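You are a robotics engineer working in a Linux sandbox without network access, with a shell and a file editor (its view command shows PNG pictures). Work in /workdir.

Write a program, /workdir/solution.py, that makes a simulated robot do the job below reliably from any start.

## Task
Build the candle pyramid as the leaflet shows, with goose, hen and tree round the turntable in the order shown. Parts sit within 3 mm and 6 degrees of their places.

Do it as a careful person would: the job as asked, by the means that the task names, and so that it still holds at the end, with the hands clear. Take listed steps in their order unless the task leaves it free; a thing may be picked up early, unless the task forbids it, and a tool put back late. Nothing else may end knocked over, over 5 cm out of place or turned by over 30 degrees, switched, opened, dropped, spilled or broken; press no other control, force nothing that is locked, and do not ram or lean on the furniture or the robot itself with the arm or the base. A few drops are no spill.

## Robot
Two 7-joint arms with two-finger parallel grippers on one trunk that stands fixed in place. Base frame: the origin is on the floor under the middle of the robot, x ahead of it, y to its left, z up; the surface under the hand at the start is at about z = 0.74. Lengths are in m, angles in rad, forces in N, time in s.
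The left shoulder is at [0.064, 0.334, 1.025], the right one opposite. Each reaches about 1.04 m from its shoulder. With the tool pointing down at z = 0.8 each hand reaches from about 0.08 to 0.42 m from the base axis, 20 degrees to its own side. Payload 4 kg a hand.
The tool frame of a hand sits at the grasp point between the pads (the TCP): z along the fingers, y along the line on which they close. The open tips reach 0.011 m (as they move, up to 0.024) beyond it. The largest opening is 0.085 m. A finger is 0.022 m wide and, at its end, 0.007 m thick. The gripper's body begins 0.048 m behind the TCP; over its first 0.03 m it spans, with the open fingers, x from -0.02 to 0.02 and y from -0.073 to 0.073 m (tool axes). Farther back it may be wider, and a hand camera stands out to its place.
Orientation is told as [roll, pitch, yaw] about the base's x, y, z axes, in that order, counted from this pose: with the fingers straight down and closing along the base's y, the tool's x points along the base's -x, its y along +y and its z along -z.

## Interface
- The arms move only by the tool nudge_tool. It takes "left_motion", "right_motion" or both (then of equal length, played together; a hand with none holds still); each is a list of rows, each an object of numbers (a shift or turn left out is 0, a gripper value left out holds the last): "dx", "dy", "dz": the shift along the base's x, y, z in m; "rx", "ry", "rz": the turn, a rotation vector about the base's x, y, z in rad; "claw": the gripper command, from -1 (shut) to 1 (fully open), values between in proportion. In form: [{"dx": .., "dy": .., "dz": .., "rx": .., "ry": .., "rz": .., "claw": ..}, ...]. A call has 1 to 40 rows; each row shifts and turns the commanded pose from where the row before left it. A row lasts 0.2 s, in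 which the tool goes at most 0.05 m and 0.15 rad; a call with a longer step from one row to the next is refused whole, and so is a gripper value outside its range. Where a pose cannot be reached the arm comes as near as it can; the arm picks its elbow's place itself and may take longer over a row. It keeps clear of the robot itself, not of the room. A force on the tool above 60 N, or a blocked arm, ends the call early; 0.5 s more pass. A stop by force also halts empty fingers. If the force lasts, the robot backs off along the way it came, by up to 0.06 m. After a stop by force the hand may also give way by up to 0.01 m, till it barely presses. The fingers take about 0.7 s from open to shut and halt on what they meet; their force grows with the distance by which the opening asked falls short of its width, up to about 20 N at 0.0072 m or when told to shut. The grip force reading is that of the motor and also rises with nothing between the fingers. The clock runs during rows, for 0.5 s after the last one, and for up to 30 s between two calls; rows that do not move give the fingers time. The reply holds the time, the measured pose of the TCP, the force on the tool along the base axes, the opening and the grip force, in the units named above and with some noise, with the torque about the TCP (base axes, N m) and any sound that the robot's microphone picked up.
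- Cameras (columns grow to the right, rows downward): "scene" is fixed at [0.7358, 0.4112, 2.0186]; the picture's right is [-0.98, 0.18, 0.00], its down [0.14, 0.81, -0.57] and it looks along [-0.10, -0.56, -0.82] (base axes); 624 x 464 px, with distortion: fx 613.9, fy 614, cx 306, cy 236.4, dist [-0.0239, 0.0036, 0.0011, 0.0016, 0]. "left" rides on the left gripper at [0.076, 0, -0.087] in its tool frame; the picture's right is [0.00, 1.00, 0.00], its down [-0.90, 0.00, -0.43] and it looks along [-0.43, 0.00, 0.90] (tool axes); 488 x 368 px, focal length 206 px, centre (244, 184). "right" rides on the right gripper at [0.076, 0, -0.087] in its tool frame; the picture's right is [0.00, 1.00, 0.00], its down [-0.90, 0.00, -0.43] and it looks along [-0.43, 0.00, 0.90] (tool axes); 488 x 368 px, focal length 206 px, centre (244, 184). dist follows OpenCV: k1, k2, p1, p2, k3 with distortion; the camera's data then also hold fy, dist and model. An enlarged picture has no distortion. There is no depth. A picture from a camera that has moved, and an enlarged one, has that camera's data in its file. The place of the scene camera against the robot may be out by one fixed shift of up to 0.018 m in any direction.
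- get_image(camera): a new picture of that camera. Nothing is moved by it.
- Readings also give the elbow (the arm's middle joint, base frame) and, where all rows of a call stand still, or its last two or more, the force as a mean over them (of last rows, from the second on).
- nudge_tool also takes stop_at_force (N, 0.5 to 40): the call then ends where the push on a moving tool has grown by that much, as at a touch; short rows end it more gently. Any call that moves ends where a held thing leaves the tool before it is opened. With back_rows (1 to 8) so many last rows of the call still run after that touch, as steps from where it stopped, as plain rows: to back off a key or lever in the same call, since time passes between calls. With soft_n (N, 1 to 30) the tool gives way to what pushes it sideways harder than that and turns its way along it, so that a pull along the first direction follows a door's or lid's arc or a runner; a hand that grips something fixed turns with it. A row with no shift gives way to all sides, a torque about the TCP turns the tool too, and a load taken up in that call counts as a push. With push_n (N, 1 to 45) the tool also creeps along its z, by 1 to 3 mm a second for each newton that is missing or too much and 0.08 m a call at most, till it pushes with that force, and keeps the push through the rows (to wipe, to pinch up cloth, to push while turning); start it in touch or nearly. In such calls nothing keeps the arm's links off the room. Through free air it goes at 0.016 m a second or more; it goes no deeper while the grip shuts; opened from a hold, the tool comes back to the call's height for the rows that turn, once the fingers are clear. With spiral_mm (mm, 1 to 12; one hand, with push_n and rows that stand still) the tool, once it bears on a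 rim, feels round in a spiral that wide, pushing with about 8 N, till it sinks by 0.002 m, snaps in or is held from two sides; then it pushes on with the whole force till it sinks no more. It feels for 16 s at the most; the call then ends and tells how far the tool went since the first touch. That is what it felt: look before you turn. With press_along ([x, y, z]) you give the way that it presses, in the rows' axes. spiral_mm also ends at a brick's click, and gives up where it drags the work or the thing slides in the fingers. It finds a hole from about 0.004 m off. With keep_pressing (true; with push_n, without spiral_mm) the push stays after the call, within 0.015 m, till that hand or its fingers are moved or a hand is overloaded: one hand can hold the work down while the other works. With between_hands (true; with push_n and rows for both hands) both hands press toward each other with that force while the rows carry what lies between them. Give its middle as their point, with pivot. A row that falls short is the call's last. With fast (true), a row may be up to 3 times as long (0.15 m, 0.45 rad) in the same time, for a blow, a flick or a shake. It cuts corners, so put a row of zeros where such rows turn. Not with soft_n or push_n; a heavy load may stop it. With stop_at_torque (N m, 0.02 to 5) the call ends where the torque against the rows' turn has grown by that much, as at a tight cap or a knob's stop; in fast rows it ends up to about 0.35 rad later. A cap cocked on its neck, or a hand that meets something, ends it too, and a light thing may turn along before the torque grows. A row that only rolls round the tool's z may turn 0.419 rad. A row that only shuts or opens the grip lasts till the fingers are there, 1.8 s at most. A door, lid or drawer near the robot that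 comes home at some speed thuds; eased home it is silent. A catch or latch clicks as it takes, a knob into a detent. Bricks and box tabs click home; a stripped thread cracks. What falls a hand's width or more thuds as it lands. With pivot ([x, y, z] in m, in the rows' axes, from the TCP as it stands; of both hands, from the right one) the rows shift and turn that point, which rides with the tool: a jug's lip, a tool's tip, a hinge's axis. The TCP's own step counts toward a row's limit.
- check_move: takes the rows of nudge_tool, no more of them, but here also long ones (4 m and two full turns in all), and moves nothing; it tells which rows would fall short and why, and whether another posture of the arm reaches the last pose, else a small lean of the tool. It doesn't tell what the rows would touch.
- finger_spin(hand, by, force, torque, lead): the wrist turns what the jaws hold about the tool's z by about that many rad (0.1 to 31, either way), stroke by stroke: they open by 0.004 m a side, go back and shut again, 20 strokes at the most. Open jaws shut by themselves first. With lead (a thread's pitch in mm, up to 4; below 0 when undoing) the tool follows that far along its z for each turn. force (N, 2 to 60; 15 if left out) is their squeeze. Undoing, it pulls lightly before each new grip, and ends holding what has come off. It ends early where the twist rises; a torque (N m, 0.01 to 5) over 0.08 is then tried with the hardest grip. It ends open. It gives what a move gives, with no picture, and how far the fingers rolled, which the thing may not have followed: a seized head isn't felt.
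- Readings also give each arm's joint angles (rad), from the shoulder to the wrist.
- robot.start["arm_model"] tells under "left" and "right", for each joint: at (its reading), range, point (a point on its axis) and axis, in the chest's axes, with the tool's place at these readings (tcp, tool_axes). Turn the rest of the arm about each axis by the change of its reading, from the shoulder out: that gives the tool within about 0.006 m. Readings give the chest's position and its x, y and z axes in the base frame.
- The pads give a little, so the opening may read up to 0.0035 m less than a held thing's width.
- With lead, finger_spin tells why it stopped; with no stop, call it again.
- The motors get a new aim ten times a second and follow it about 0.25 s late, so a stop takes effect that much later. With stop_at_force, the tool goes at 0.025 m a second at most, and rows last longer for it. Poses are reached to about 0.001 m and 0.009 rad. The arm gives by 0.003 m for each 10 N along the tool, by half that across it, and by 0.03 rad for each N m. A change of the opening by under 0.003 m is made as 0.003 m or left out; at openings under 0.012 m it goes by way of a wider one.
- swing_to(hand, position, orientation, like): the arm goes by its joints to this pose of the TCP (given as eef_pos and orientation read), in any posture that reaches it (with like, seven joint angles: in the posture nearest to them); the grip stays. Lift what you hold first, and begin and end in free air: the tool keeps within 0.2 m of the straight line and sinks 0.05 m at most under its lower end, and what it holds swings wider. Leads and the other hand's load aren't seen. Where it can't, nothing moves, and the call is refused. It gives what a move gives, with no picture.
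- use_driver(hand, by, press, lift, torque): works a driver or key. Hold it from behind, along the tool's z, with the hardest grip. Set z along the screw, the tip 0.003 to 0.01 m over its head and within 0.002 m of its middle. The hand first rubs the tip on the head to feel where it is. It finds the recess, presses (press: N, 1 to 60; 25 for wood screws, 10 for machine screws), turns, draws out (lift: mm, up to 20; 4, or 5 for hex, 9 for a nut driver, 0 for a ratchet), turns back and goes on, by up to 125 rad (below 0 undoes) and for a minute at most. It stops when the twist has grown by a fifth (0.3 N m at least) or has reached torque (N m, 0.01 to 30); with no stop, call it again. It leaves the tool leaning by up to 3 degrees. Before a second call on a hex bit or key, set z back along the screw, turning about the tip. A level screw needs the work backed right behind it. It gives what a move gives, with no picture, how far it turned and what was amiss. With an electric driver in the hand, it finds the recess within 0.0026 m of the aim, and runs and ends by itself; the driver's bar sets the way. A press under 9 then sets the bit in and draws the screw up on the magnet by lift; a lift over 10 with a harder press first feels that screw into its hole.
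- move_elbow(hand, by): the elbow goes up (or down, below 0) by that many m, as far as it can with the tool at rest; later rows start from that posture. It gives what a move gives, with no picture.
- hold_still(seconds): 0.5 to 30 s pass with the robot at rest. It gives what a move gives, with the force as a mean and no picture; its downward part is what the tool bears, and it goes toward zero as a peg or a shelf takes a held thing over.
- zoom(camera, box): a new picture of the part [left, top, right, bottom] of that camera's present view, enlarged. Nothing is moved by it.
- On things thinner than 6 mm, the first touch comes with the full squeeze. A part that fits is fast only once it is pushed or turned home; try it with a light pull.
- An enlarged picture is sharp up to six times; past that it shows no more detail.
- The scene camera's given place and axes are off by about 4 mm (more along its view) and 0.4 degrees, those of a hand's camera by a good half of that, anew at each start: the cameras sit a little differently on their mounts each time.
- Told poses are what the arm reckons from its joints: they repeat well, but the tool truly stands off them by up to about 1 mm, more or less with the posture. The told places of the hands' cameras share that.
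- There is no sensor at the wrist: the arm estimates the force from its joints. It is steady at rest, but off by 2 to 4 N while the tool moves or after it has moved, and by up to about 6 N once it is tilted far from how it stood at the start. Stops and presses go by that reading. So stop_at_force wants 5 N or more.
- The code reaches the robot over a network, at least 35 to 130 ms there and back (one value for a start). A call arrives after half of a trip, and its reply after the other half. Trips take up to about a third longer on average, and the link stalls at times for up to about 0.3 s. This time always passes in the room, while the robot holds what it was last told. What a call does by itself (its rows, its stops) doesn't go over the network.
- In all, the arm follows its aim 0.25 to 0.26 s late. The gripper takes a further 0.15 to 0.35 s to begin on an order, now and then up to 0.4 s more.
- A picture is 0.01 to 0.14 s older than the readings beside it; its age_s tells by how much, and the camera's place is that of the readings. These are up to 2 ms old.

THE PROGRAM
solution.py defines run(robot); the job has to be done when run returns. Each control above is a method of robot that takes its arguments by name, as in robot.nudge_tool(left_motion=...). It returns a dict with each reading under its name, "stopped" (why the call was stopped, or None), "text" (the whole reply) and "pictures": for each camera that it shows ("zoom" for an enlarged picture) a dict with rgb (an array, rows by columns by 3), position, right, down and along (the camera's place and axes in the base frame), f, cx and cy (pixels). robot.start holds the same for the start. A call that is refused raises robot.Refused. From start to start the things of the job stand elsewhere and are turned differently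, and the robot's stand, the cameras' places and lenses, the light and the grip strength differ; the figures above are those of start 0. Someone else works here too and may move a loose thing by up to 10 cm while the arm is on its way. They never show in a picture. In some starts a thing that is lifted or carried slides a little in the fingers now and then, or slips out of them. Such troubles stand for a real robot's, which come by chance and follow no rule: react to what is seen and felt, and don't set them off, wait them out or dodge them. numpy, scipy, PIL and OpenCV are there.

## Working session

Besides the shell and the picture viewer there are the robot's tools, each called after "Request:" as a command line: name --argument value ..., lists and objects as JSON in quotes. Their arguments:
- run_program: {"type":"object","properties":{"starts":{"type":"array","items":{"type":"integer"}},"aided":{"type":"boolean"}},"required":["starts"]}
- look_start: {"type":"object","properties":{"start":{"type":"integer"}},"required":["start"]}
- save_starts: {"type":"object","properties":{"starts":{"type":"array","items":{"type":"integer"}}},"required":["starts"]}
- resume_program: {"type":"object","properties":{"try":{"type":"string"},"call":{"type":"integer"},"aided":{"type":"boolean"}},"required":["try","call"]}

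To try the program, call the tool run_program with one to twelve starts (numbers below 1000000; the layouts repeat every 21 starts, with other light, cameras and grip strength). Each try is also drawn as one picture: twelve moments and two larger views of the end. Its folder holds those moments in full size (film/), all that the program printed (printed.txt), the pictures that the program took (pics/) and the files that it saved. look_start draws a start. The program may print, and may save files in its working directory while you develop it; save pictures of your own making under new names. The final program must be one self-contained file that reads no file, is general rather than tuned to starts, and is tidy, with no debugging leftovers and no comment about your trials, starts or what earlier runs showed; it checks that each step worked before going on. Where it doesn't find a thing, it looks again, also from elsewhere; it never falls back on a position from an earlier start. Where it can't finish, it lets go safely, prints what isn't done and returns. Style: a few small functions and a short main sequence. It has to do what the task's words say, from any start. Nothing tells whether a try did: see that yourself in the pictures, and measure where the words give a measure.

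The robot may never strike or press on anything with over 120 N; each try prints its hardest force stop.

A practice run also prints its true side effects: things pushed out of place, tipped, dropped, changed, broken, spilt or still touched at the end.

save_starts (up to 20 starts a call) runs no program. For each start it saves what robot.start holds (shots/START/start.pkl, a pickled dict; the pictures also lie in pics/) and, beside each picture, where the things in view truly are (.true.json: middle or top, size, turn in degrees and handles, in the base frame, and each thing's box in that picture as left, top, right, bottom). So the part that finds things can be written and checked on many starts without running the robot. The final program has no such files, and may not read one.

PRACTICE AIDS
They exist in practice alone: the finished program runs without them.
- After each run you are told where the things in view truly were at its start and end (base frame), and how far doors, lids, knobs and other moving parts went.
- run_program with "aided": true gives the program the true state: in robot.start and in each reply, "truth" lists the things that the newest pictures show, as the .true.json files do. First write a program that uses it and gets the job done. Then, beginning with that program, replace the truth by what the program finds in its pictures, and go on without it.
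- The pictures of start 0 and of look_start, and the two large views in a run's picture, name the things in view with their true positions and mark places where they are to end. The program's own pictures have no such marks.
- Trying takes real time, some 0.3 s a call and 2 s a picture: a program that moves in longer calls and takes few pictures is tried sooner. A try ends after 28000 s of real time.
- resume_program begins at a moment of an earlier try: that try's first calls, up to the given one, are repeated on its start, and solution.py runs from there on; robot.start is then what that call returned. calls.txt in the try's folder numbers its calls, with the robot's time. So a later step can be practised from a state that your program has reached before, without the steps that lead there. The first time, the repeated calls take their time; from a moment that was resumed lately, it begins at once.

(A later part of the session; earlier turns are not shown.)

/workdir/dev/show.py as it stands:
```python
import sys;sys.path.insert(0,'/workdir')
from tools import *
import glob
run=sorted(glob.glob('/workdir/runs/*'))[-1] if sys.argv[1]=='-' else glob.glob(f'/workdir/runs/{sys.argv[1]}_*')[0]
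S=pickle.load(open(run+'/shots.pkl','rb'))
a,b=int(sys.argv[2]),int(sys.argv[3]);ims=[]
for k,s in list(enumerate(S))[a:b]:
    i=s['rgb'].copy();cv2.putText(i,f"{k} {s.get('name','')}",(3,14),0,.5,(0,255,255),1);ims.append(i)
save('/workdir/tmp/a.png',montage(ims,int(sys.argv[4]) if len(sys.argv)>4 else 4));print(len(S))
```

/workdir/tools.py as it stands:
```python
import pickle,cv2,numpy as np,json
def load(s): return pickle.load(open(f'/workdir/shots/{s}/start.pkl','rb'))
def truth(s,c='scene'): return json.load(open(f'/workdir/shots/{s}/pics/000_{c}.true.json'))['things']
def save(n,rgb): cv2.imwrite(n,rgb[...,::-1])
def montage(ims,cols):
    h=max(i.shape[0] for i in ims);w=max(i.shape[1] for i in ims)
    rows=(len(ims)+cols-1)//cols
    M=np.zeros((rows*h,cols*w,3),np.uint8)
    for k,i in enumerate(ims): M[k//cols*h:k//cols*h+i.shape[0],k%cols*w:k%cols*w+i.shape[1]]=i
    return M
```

View /workdir/tmp/a.png

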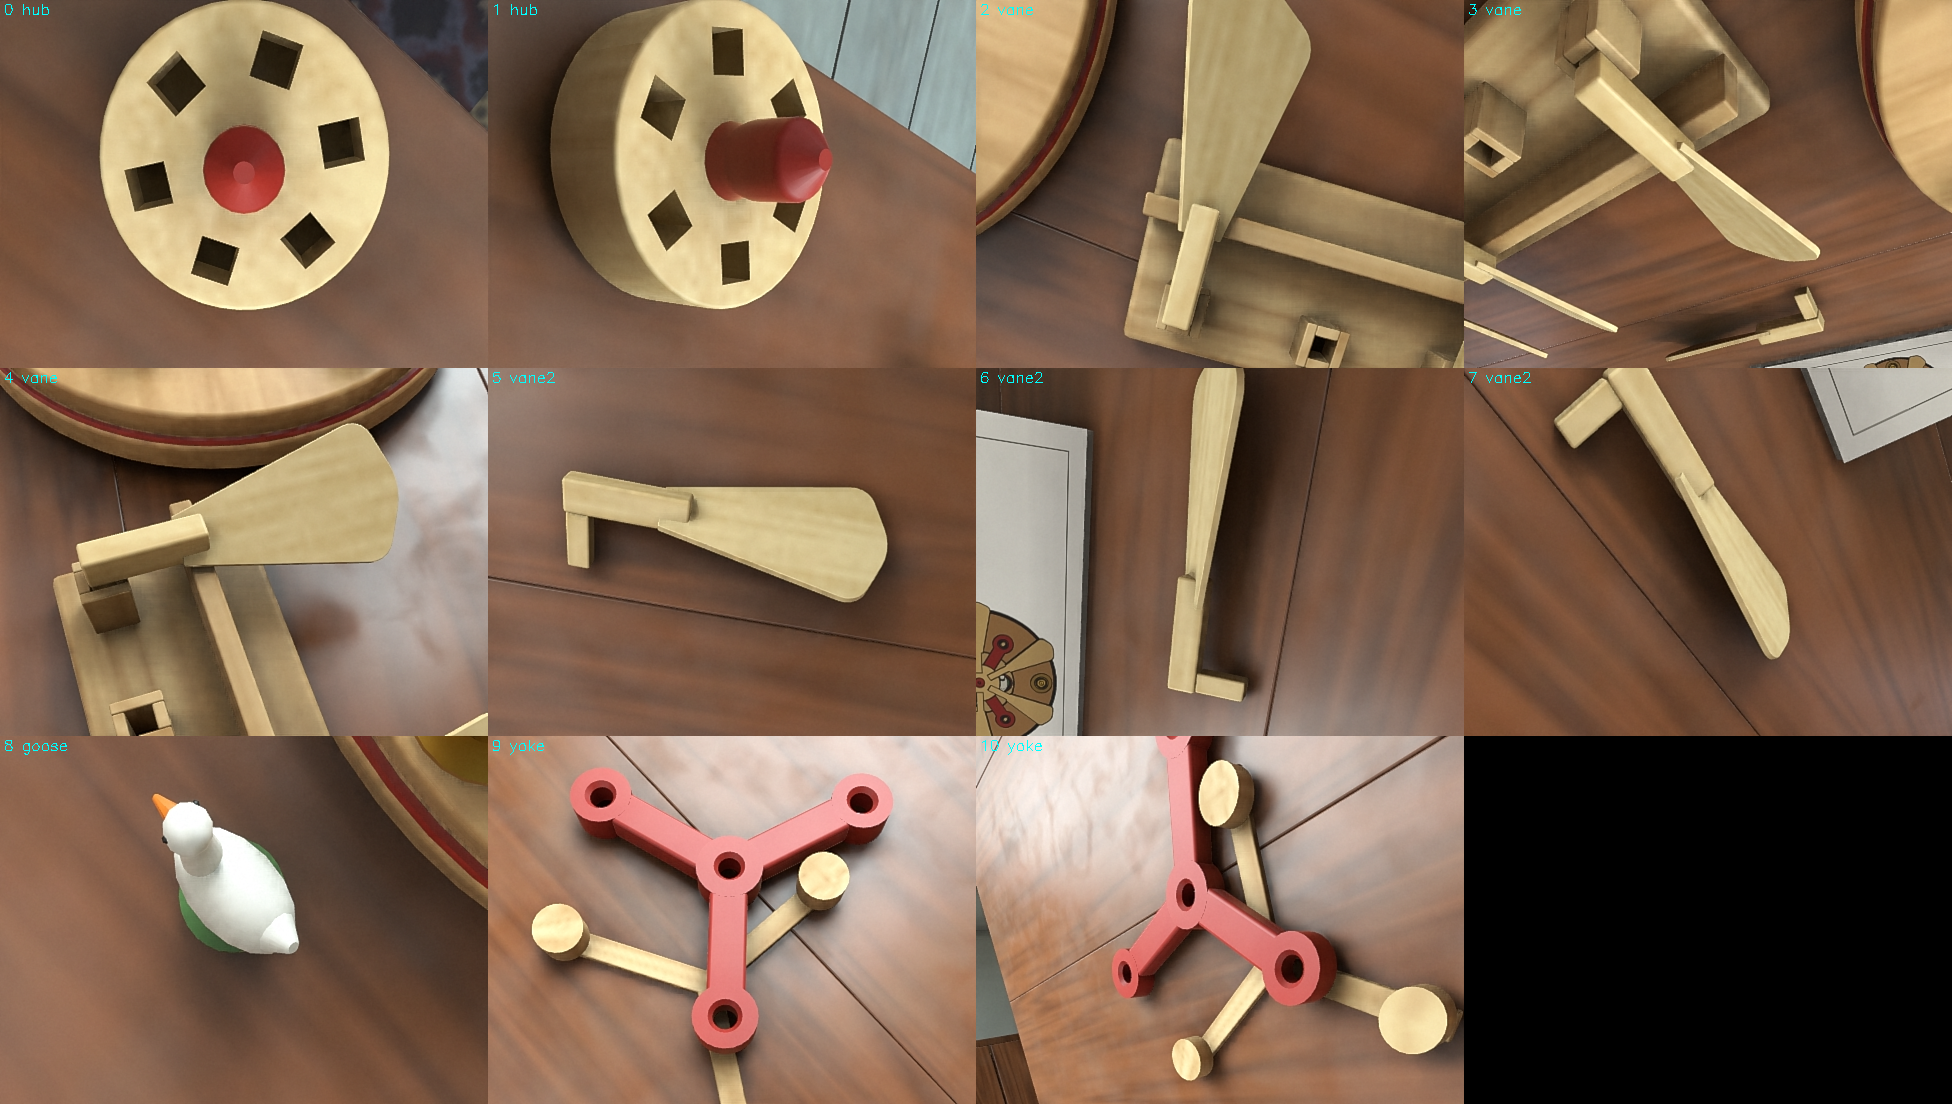

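```bash
cd /workdir && cp solution.py dev/explore1.py && cat > solution.py <<'E'
import sys,time;sys.path.insert(0,'/workdir/dev')
from k0 import *
C={0.7358:(222,75),0.4155:(503,215),0.4887:(172,150),0.1794:(250,121),0.5097:(441,171),0.6375:(247,81)}
def run(robot):
    print(time.time()%10000)
    u,v=C[float(robot.start['pictures']['scene']['position'][0])]
    z=robot.zoom(camera='scene',box=[u-40,v-30,u+40,v+30])
    robot.hold_still(seconds=20)
    print(time.time()%10000)
E
```

```text
(no output)
```

Request:
run_program --starts '[0,1,2,3,4,5]'

```text
start 0: the program ran to its end; ended at 21 s after 2 calls; force stops 0; side effects: none; picture: runs/006_start0/film.png
truly, at the start (base frame, m): pyramid base middle [0.651, -0.438, 0.764], turned -135.0 degrees; turned column middle [0.807, -0.207, 0.82], turned -145.0 degrees; pyramid candle middle [0.773, -0.158, 0.791], turned -145.0 degrees; turned column middle [0.762, -0.239, 0.82], turned -145.0 degrees; pyramid candle middle [0.728, -0.19, 0.791], turned -145.0 degrees; turned column middle [0.718, -0.271, 0.82], turned -145.0 degrees; pyramid candle middle [0.683, -0.222, 0.791], turned -145.0 degrees; pyramid turntable middle [0.775, -0.058, 0.824], turned 57.0 degrees; wooden goose middle [0.602, -0.255, 0.765], turned -17.0 degrees; wooden hen middle [0.374, -0.461, 0.759], turned -136.0 degrees; wooden apple tree middle [0.456, -0.474, 0.765], turned -94.0 degrees; pyramid yoke middle [0.988, -0.32, 0.747], turned -60.0 degrees; vane hub middle [0.296, -0.545, 0.767], turned -100.0 degrees; pyramid vane middle [0.579, -0.609, 0.753], turned 117.0 degrees; pyramid vane middle [0.697, -0.627, 0.751], turned 29.0 degrees; pyramid vane middle [0.24, -0.654, 0.751], turned -154.0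 degrees
truly, at the end (base frame, m): pyramid base middle [0.651, -0.438, 0.764], turned -135.0 degrees; turned column middle [0.807, -0.207, 0.82], turned -145.0 degrees; pyramid candle middle [0.773, -0.158, 0.791], turned -145.0 degrees; turned column middle [0.762, -0.239, 0.82], turned -145.0 degrees; pyramid candle middle [0.728, -0.19, 0.791], turned -145.0 degrees; turned column middle [0.718, -0.271, 0.82], turned -145.0 degrees; pyramid candle middle [0.683, -0.222, 0.791], turned -145.0 degrees; pyramid turntable middle [0.775, -0.058, 0.824], turned 57.0 degrees; wooden goose middle [0.602, -0.255, 0.765], turned -17.0 degrees; wooden hen middle [0.374, -0.461, 0.759], turned -136.0 degrees; wooden apple tree middle [0.456, -0.474, 0.765], turned -94.0 degrees; pyramid yoke middle [0.988, -0.32, 0.747], turned -60.0 degrees; vane hub middle [0.296, -0.545, 0.767], turned -100.0 degrees; pyramid vane middle [0.579, -0.609, 0.753], turned 117.0 degrees; pyramid vane middle [0.697, -0.627, 0.751], turned 29.0 degrees; pyramid vane middle [0.24, -0.654, 0.751], turned -154.0 degrees
8389.158442020416
8406.638711452484

start 1: the program ran to its end; ended at 21 s after 2 calls; force stops 0; side effects: none; picture: runs/006_start1/film.png
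truly, at the start (base frame, m): pyramid base middle [0.651, 0.102, 0.764], turned -94.0 degrees; turned column middle [0.657, 0.39, 0.82], turned -108.0 degrees; pyramid candle middle [0.6, 0.408, 0.791], turned -108.0 degrees; turned column middle [0.64, 0.338, 0.82], turned -108.0 degrees; pyramid candle middle [0.583, 0.356, 0.791], turned -108.0 degrees; turned column middle [0.623, 0.285, 0.82], turned -108.0 degrees; pyramid candle middle [0.566, 0.304, 0.791], turned -108.0 degrees; pyramid turntable middle [0.778, 0.542, 0.82], turned 37.0 degrees; wooden goose middle [0.592, -0.117, 0.765], turned 108.0 degrees; wooden hen middle [0.877, -0.227, 0.759], turned -55.0 degrees; wooden apple tree middle [0.61, -0.32, 0.765], turned -13.0 degrees; pyramid yoke middle [0.948, 0.3, 0.76], turned -154.0 degrees; vane hub middle [0.609, -0.203, 0.767], turned -122.0 degrees; pyramid vane middle [0.824, 0.111, 0.751], turned 59.0 degrees; pyramid vane middle [0.768, -0.158, 0.772], turned -5.0 degrees; pyramid vane middle [0.764, -0.212, 0.772], turned -5.0 degrees
truly, at the end (base frame, m): pyramid base middle [0.651, 0.102, 0.764], turned -94.0 degrees; turned column middle [0.657, 0.39, 0.82], turned -108.0 degrees; pyramid candle middle [0.6, 0.408, 0.791], turned -108.0 degrees; turned column middle [0.64, 0.338, 0.82], turned -108.0 degrees; pyramid candle middle [0.583, 0.356, 0.791], turned -108.0 degrees; turned column middle [0.623, 0.285, 0.82], turned -108.0 degrees; pyramid candle middle [0.566, 0.304, 0.791], turned -108.0 degrees; pyramid turntable middle [0.778, 0.542, 0.82], turned 37.0 degrees; wooden goose middle [0.592, -0.117, 0.765], turned 108.0 degrees; wooden hen middle [0.877, -0.227, 0.759], turned -55.0 degrees; wooden apple tree middle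 [0.61, -0.32, 0.765], turned -13.0 degrees; pyramid yoke middle [0.948, 0.3, 0.76], turned -154.0 degrees; vane hub middle [0.609, -0.203, 0.767], turned -122.0 degrees; pyramid vane middle [0.824, 0.111, 0.751], turned 59.0 degrees; pyramid vane middle [0.768, -0.158, 0.772], turned -5.0 degrees; pyramid vane middle [0.764, -0.212, 0.772], turned -5.0 degrees
8426.109140396118
8447.396845340729

start 2: the program ran to its end; ended at 21 s after 2 calls; force stops 0; side effects: none; picture: runs/006_start2/film.png
truly, at the start (base frame, m): pyramid base middle [0.702, 0.131, 0.764], turned -90.0 degrees; turned column middle [0.67, 0.4, 0.82], turned -90.0 degrees; pyramid candle middle [0.61, 0.4, 0.791], turned -90.0 degrees; turned column middle [0.67, 0.345, 0.82], turned -90.0 degrees; pyramid candle middle [0.61, 0.345, 0.791], turned -90.0 degrees; turned column middle [0.67, 0.29, 0.82], turned -90.0 degrees; pyramid candle middle [0.61, 0.29, 0.791], turned -90.0 degrees; pyramid turntable middle [0.525, 0.542, 0.82], turned -133.0 degrees; wooden goose middle [0.548, 0.101, 0.765], turned 132.0 degrees; wooden hen middle [0.533, 0.043, 0.759], turned 38.0 degrees; wooden apple tree middle [0.607, -0.311, 0.765], turned 72.0 degrees; pyramid yoke middle [0.818, 0.456, 0.751], turned -125.0 degrees; vane hub middle [0.601, -0.408, 0.767], turned 79.0 degrees; pyramid vane middle [0.752, -0.059, 0.772], turned 0.0 degrees; pyramid vane middle [0.752, -0.114, 0.772], turned 0.0 degrees; pyramid vane middle [0.888, -0.09, 0.751], turned -101.0 degrees
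truly, at the end (base frame, m): pyramid base middle [0.702, 0.131, 0.764], turned -90.0 degrees; turned column middle [0.67, 0.4, 0.82], turned -90.0 degrees; pyramid candle middle [0.61, 0.4, 0.791], turned -90.0 degrees; turned column middle [0.67, 0.345, 0.82], turned -90.0 degrees; pyramid candle middle [0.61, 0.345, 0.791], turned -90.0 degrees; turned column middle [0.67, 0.29, 0.82], turned -90.0 degrees; pyramid candle middle [0.61, 0.29, 0.791], turned -90.0 degrees; pyramid turntable middle [0.525, 0.542, 0.82], turned -133.0 degrees; wooden goose middle [0.548, 0.101, 0.765], turned 132.0 degrees; wooden hen middle [0.533, 0.043, 0.759], turned 38.0 degrees; wooden apple tree middle [0.607, -0.311, 0.765], turned 72.0 degrees; pyramid yoke middle [0.818, 0.456, 0.751], turned -125.0 degrees; vane hub middle [0.601, -0.408, 0.767], turned 79.0 degrees; pyramid vane middle [0.752, -0.059, 0.772], turned 0.0 degrees; pyramid vane middle [0.752, -0.114, 0.772], turned 0.0 degrees; pyramid vane middle [0.888, -0.09, 0.751], turned -101.0 degrees
8389.053055763245
8407.344779491425

start 3: the program ran to its end; ended at 21 s after 2 calls; force stops 0; side effects: none; picture: runs/006_start3/film.png
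truly, at the start (base frame, m): pyramid base middle [0.704, 0.106, 0.764], turned -94.0 degrees; turned column middle [0.697, 0.4, 0.82], turned -86.0 degrees; pyramid candle middle [0.638, 0.396, 0.791], turned -86.0 degrees; turned column middle [0.702, 0.346, 0.82], turned -86.0 degrees; pyramid candle middle [0.642, 0.341, 0.791], turned -86.0 degrees; turned column middle [0.706, 0.291, 0.82], turned -86.0 degrees; pyramid candle middle [0.646, 0.286, 0.791], turned -86.0 degrees; pyramid turntable middle [0.545, 0.55, 0.821], turned -104.0 degrees; wooden goose middle [0.62, -0.066, 0.765], turned 165.0 degrees; wooden hen middle [0.571, -0.134, 0.759], turned -154.0 degrees; wooden apple tree middle [0.886, -0.438, 0.765], turned -23.0 degrees; pyramid yoke middle [0.856, 0.375, 0.762], turned 148.0 degrees; vane hub middle [0.549, -0.292, 0.767], turned 99.0 degrees; pyramid vane middle [0.751, -0.073, 0.772], turned -1.0 degrees; pyramid vane middle [0.751, -0.128, 0.772], turned -1.0 degrees; pyramid vane middle [0.679, -0.216, 0.76], turned 29.0 degrees
truly, at the end (base frame, m): pyramid base middle [0.704, 0.106, 0.764], turned -94.0 degrees; turned column middle [0.697, 0.4, 0.82], turned -86.0 degrees; pyramid candle middle [0.638, 0.396, 0.791], turned -86.0 degrees; turned column middle [0.702, 0.346, 0.82], turned -86.0 degrees; pyramid candle middle [0.642, 0.341, 0.791], turned -86.0 degrees; turned column middle [0.706, 0.291, 0.82], turned -86.0 degrees; pyramid candle middle [0.646, 0.286, 0.791], turned -86.0 degrees; pyramid turntable middle [0.545, 0.55, 0.821], turned -104.0 degrees; wooden goose middle [0.62, -0.066, 0.765], turned 165.0 degrees; wooden hen middle [0.571, -0.134, 0.759], turned -154.0 degrees; wooden apple tree middle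 [0.886, -0.438, 0.765], turned -23.0 degrees; pyramid yoke middle [0.856, 0.375, 0.762], turned 148.0 degrees; vane hub middle [0.549, -0.292, 0.767], turned 99.0 degrees; pyramid vane middle [0.751, -0.073, 0.772], turned -1.0 degrees; pyramid vane middle [0.751, -0.128, 0.772], turned -1.0 degrees; pyramid vane middle [0.679, -0.216, 0.76], turned 29.0 degrees
8424.352444887161
8444.77938580513

start 4: the program ran to its end; ended at 21 s after 2 calls; force stops 0; side effects: none; picture: runs/006_start4/film.png
truly, at the start (base frame, m): pyramid base middle [0.713, 0.113, 0.764], turned -85.0 degrees; turned column middle [0.635, 0.404, 0.82], turned -95.0 degrees; pyramid candle middle [0.575, 0.409, 0.791], turned -95.0 degrees; turned column middle [0.63, 0.349, 0.82], turned -95.0 degrees; pyramid candle middle [0.57, 0.355, 0.791], turned -95.0 degrees; turned column middle [0.624, 0.294, 0.82], turned -95.0 degrees; pyramid candle middle [0.565, 0.3, 0.791], turned -95.0 degrees; pyramid turntable middle [0.81, 0.522, 0.819], turned 168.0 degrees; wooden goose middle [0.551, -0.082, 0.765], turned -29.0 degrees; wooden hen middle [0.852, -0.339, 0.759], turned 58.0 degrees; wooden apple tree middle [0.521, -0.19, 0.765], turned -59.0 degrees; pyramid yoke middle [0.825, 0.366, 0.757], turned 92.0 degrees; vane hub middle [0.607, -0.424, 0.767], turned -56.0 degrees; pyramid vane middle [0.728, -0.065, 0.772], turned 2.0 degrees; pyramid vane middle [0.599, -0.238, 0.751], turned 36.0 degrees; pyramid vane middle [0.773, -0.215, 0.754], turned 26.0 degrees
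truly, at the end (base frame, m): pyramid base middle [0.713, 0.113, 0.764], turned -85.0 degrees; turned column middle [0.635, 0.404, 0.82], turned -95.0 degrees; pyramid candle middle [0.575, 0.409, 0.791], turned -95.0 degrees; turned column middle [0.63, 0.349, 0.82], turned -95.0 degrees; pyramid candle middle [0.57, 0.355, 0.791], turned -95.0 degrees; turned column middle [0.624, 0.294, 0.82], turned -95.0 degrees; pyramid candle middle [0.565, 0.3, 0.791], turned -95.0 degrees; pyramid turntable middle [0.81, 0.522, 0.819], turned 168.0 degrees; wooden goose middle [0.551, -0.082, 0.765], turned -29.0 degrees; wooden hen middle [0.852, -0.339, 0.759], turned 58.0 degrees; wooden apple tree middle [0.521, -0.19, 0.765], turned -59.0 degrees; pyramid yoke middle [0.825, 0.366, 0.757], turned 92.0 degrees; vane hub middle [0.607, -0.424, 0.767], turned -56.0 degrees; pyramid vane middle [0.728, -0.065, 0.772], turned 2.0 degrees; pyramid vane middle [0.599, -0.238, 0.751], turned 36.0 degrees; pyramid vane middle [0.773, -0.215, 0.754], turned 26.0 degrees
8386.574857711792
8404.850492477417

start 5: the program ran to its end; ended at 21 s after 2 calls; force stops 0; side effects: none; picture: runs/006_start5/film.png
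truly, at the start (base frame, m): pyramid base middle [0.651, -0.412, 0.764], turned -138.0 degrees; turned column middle [0.822, -0.167, 0.82], turned -130.0 degrees; pyramid candle middle [0.777, -0.128, 0.791], turned -130.0 degrees; turned column middle [0.787, -0.209, 0.82], turned -130.0 degrees; pyramid candle middle [0.741, -0.17, 0.791], turned -130.0 degrees; turned column middle [0.751, -0.251, 0.82], turned -130.0 degrees; pyramid candle middle [0.705, -0.212, 0.791], turned -130.0 degrees; pyramid turntable middle [0.941, -0.016, 0.822], turned 34.0 degrees; wooden goose middle [0.323, -0.55, 0.765], turned 127.0 degrees; wooden hen middle [0.497, -0.495, 0.759], turned 106.0 degrees; wooden apple tree middle [0.535, -0.301, 0.765], turned 58.0 degrees; pyramid yoke middle [0.972, -0.267, 0.748], turned 94.0 degrees; vane hub middle [0.282, -0.62, 0.767], turned -41.0 degrees; pyramid vane middle [0.748, -0.574, 0.751], turned 4.0 degrees; pyramid vane middle [0.418, -0.568, 0.751], turned -172.0 degrees; pyramid vane middle [0.582, -0.728, 0.753], turned 139.0 degrees
truly, at the end (base frame, m): pyramid base middle [0.651, -0.412, 0.764], turned -138.0 degrees; turned column middle [0.822, -0.167, 0.82], turned -130.0 degrees; pyramid candle middle [0.777, -0.128, 0.791], turned -130.0 degrees; turned column middle [0.787, -0.209, 0.82], turned -130.0 degrees; pyramid candle middle [0.741, -0.17, 0.791], turned -130.0 degrees; turned column middle [0.751, -0.251, 0.82], turned -130.0 degrees; pyramid candle middle [0.705, -0.212, 0.791], turned -130.0 degrees; pyramid turntable middle [0.941, -0.016, 0.822], turned 34.0 degrees; wooden goose middle [0.323, -0.55, 0.765], turned 127.0 degrees; wooden hen middle [0.497, -0.495, 0.759], turned 106.0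 degrees; wooden apple tree middle [0.535, -0.301, 0.765], turned 58.0 degrees; pyramid yoke middle [0.972, -0.267, 0.748], turned 94.0 degrees; vane hub middle [0.282, -0.62, 0.767], turned -41.0 degrees; pyramid vane middle [0.748, -0.574, 0.751], turned 4.0 degrees; pyramid vane middle [0.418, -0.568, 0.751], turned -172.0 degrees; pyramid vane middle [0.582, -0.728, 0.753], turned 139.0 degrees
8389.496326208115
8406.384481191635
```

```bash
cd /workdir; python3 -c "
from tools import *
import glob
fs=sorted(glob.glob('runs/*/pics/001_zoom.png'))[-6:]
print(fs)
save('tmp/a.png',montage([cv2.imread(f)[...,::-1] for f in fs],3))
"
```

```text
['runs/006_start0/pics/001_zoom.png', 'runs/006_start1/pics/001_zoom.png', 'runs/006_start2/pics/001_zoom.png', 'runs/006_start3/pics/001_zoom.png', 'runs/006_start4/pics/001_zoom.png', 'runs/006_start5/pics/001_zoom.png']
```

View /workdir/tmp/a.png

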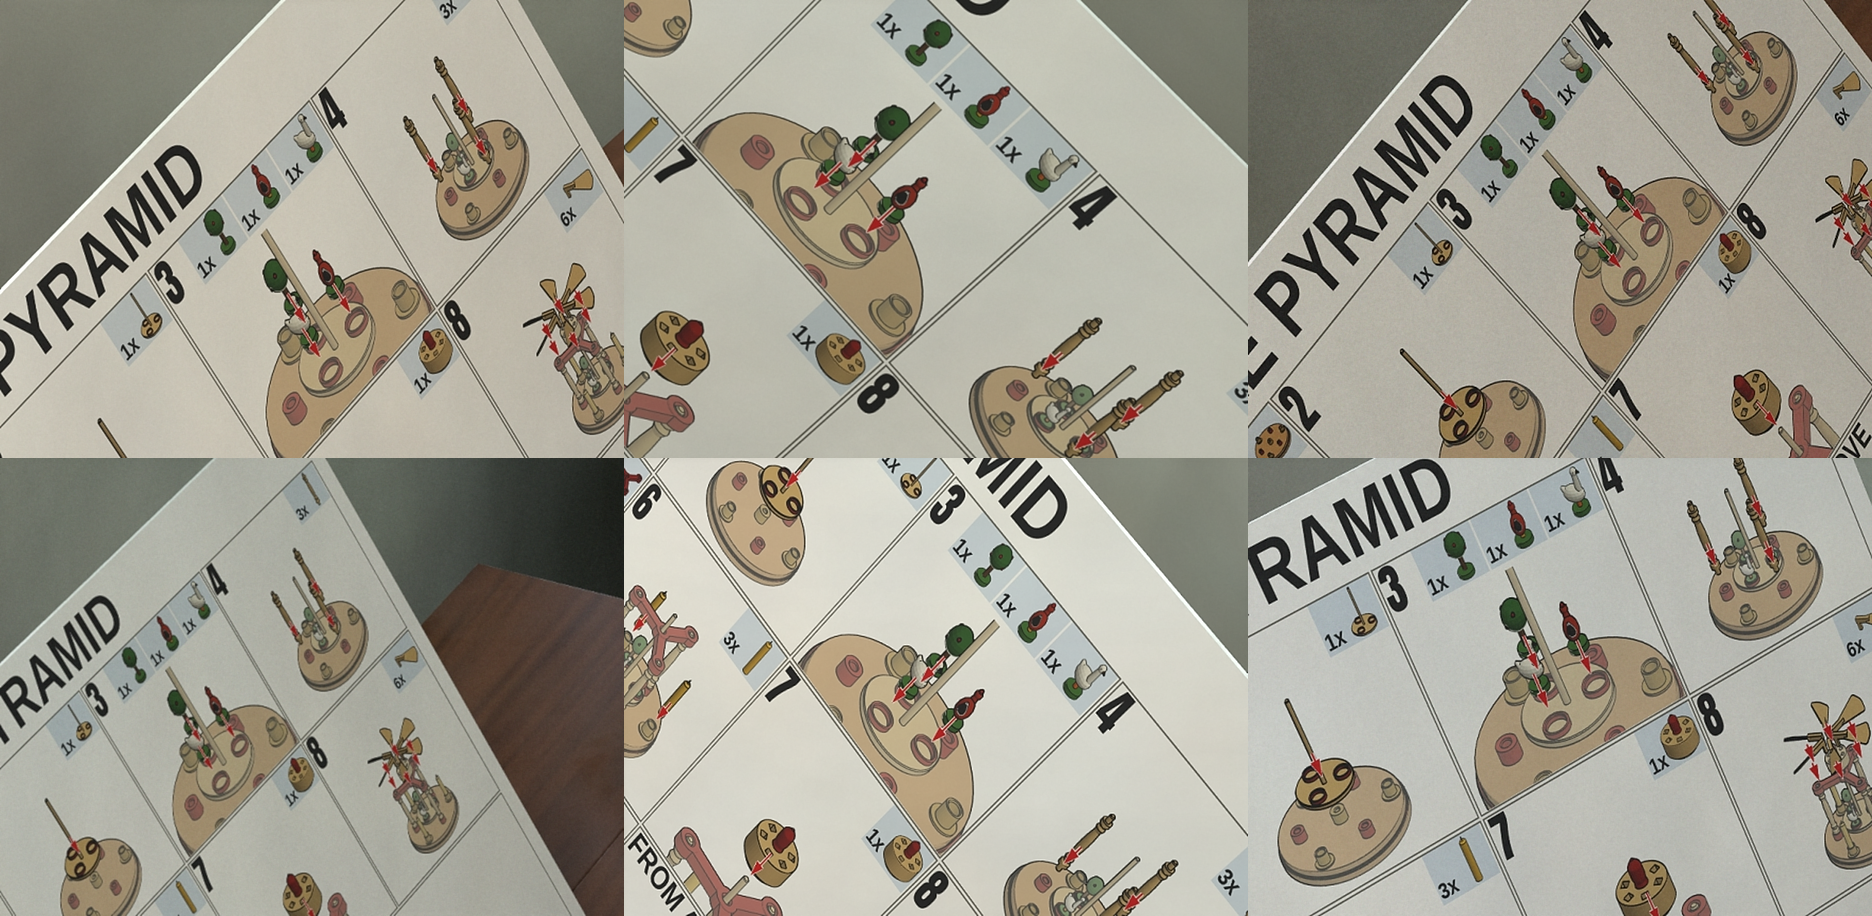

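```bash
cd /workdir
python3 - <<'E'
import re
s=open('/workdir/dev/explore1.py').read()
a=s.index("    for daz,el in [(0,1.5),(0,.8),(1.2,.8)]");b=s.index("    pickle.dump")
s=s[:a]+'''    h='left'
    for daz,el in [(0,1.2),(0,.75),(.8,.75)]: look(h,'turntable',tr['pyramid turntable'][0],.3,daz,el,.11)
    for daz,el in [(0,.6),(.6,.6)]:
        if look(h,'column',tr['turned column'][1],.3,daz,el,.08):
            snap(h,'coltop',tr['turned column'][1]+[0,0,.05],.03);snap(h,'colbot',tr['turned column'][1]-[0,0,.045],.03);snap(h,'candle',tr['pyramid candle'][1],.05)
    for daz,el in [(0,.6)]: look(h,'hen',tr['wooden hen'][0],.22,daz+.9,el,.035)
    for daz,el in [(0,.6)]: look(h,'goose',tr['wooden goose'][0],.22,daz,el,.035)
    h='right'
    for daz,el in [(0,.6),(0,1.5)]: look(h,'tree',tr['wooden apple tree'][0],.22,daz,el,.035)
    for daz,el in [(0,.6),(0,1.5)]: look(h,'hen',tr['wooden hen'][0],.22,daz-.5,el,.035)
    X=np.array([1.03,-.12,.88])
    if look(h,'leaflet',X,.42,.2,.45,.2):
        for dy in (.12,0,-.12):
            for dz in (.07,-.06): snap(h,'leaflet',X+[dz*.4,dy,dz],.065)
'''+s[b:]
open('/workdir/solution.py','w').write(s)
E
```

```text
(no output)
```

Request:
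run_program --starts '[2]' --aided true

```text
start 2: the program ran to its end; ended at 58 s after 42 calls; force stops 0; side effects: none; picture: runs/007_start2/film.png
truly, at the start (base frame, m): pyramid base middle [0.702, 0.131, 0.764], turned -90.0 degrees; turned column middle [0.67, 0.4, 0.82], turned -90.0 degrees; pyramid candle middle [0.61, 0.4, 0.791], turned -90.0 degrees; turned column middle [0.67, 0.345, 0.82], turned -90.0 degrees; pyramid candle middle [0.61, 0.345, 0.791], turned -90.0 degrees; turned column middle [0.67, 0.29, 0.82], turned -90.0 degrees; pyramid candle middle [0.61, 0.29, 0.791], turned -90.0 degrees; pyramid turntable middle [0.525, 0.542, 0.82], turned -133.0 degrees; wooden goose middle [0.548, 0.101, 0.765], turned 132.0 degrees; wooden hen middle [0.533, 0.043, 0.759], turned 38.0 degrees; wooden apple tree middle [0.607, -0.311, 0.765], turned 72.0 degrees; pyramid yoke middle [0.818, 0.456, 0.751], turned -125.0 degrees; vane hub middle [0.601, -0.408, 0.767], turned 79.0 degrees; pyramid vane middle [0.752, -0.059, 0.772], turned 0.0 degrees; pyramid vane middle [0.752, -0.114, 0.772], turned 0.0 degrees; pyramid vane middle [0.888, -0.09, 0.751], turned -101.0 degrees
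truly, at the end (base frame, m): pyramid base middle [0.702, 0.131, 0.764], turned -90.0 degrees; turned column middle [0.67, 0.4, 0.82], turned -90.0 degrees; pyramid candle middle [0.61, 0.4, 0.791], turned -90.0 degrees; turned column middle [0.67, 0.345, 0.82], turned -90.0 degrees; pyramid candle middle [0.61, 0.345, 0.791], turned -90.0 degrees; turned column middle [0.67, 0.29, 0.82], turned -90.0 degrees; pyramid candle middle [0.61, 0.29, 0.791], turned -90.0 degrees; pyramid turntable middle [0.525, 0.542, 0.82], turned -133.0 degrees; wooden goose middle [0.548, 0.101, 0.765], turned 132.0 degrees; wooden hen middle [0.533, 0.043, 0.759], turned 38.0 degrees; wooden apple tree middle [0.607, -0.311, 0.765], turned 72.0 degrees; pyramid yoke middle [0.818, 0.456, 0.751], turned -125.0 degrees; vane hub middle [0.601, -0.408, 0.767], turned 79.0 degrees; pyramid vane middle [0.752, -0.059, 0.772], turned 0.0 degrees; pyramid vane middle [0.752, -0.114, 0.772], turned 0.0 degrees; pyramid vane middle [0.888, -0.09, 0.751], turned -101.0 degrees
turntable 0 1.2 None []
refused it found no way there; nothing moved
turntable 0.8 0.75 None []
column 0 0.6 None []
column 0.6 0.6 None []
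hen 0.9 0.6 None []
none goose 0 0.6
none tree 0 0.6
tree 0 1.5 None []
refused it found no way there; nothing moved
hen -0.5 1.5 None []
leaflet 0.2 0.45 None []
```

```bash
cd /workdir && python3 dev/show.py - 0 24 5
```

```text
20
```

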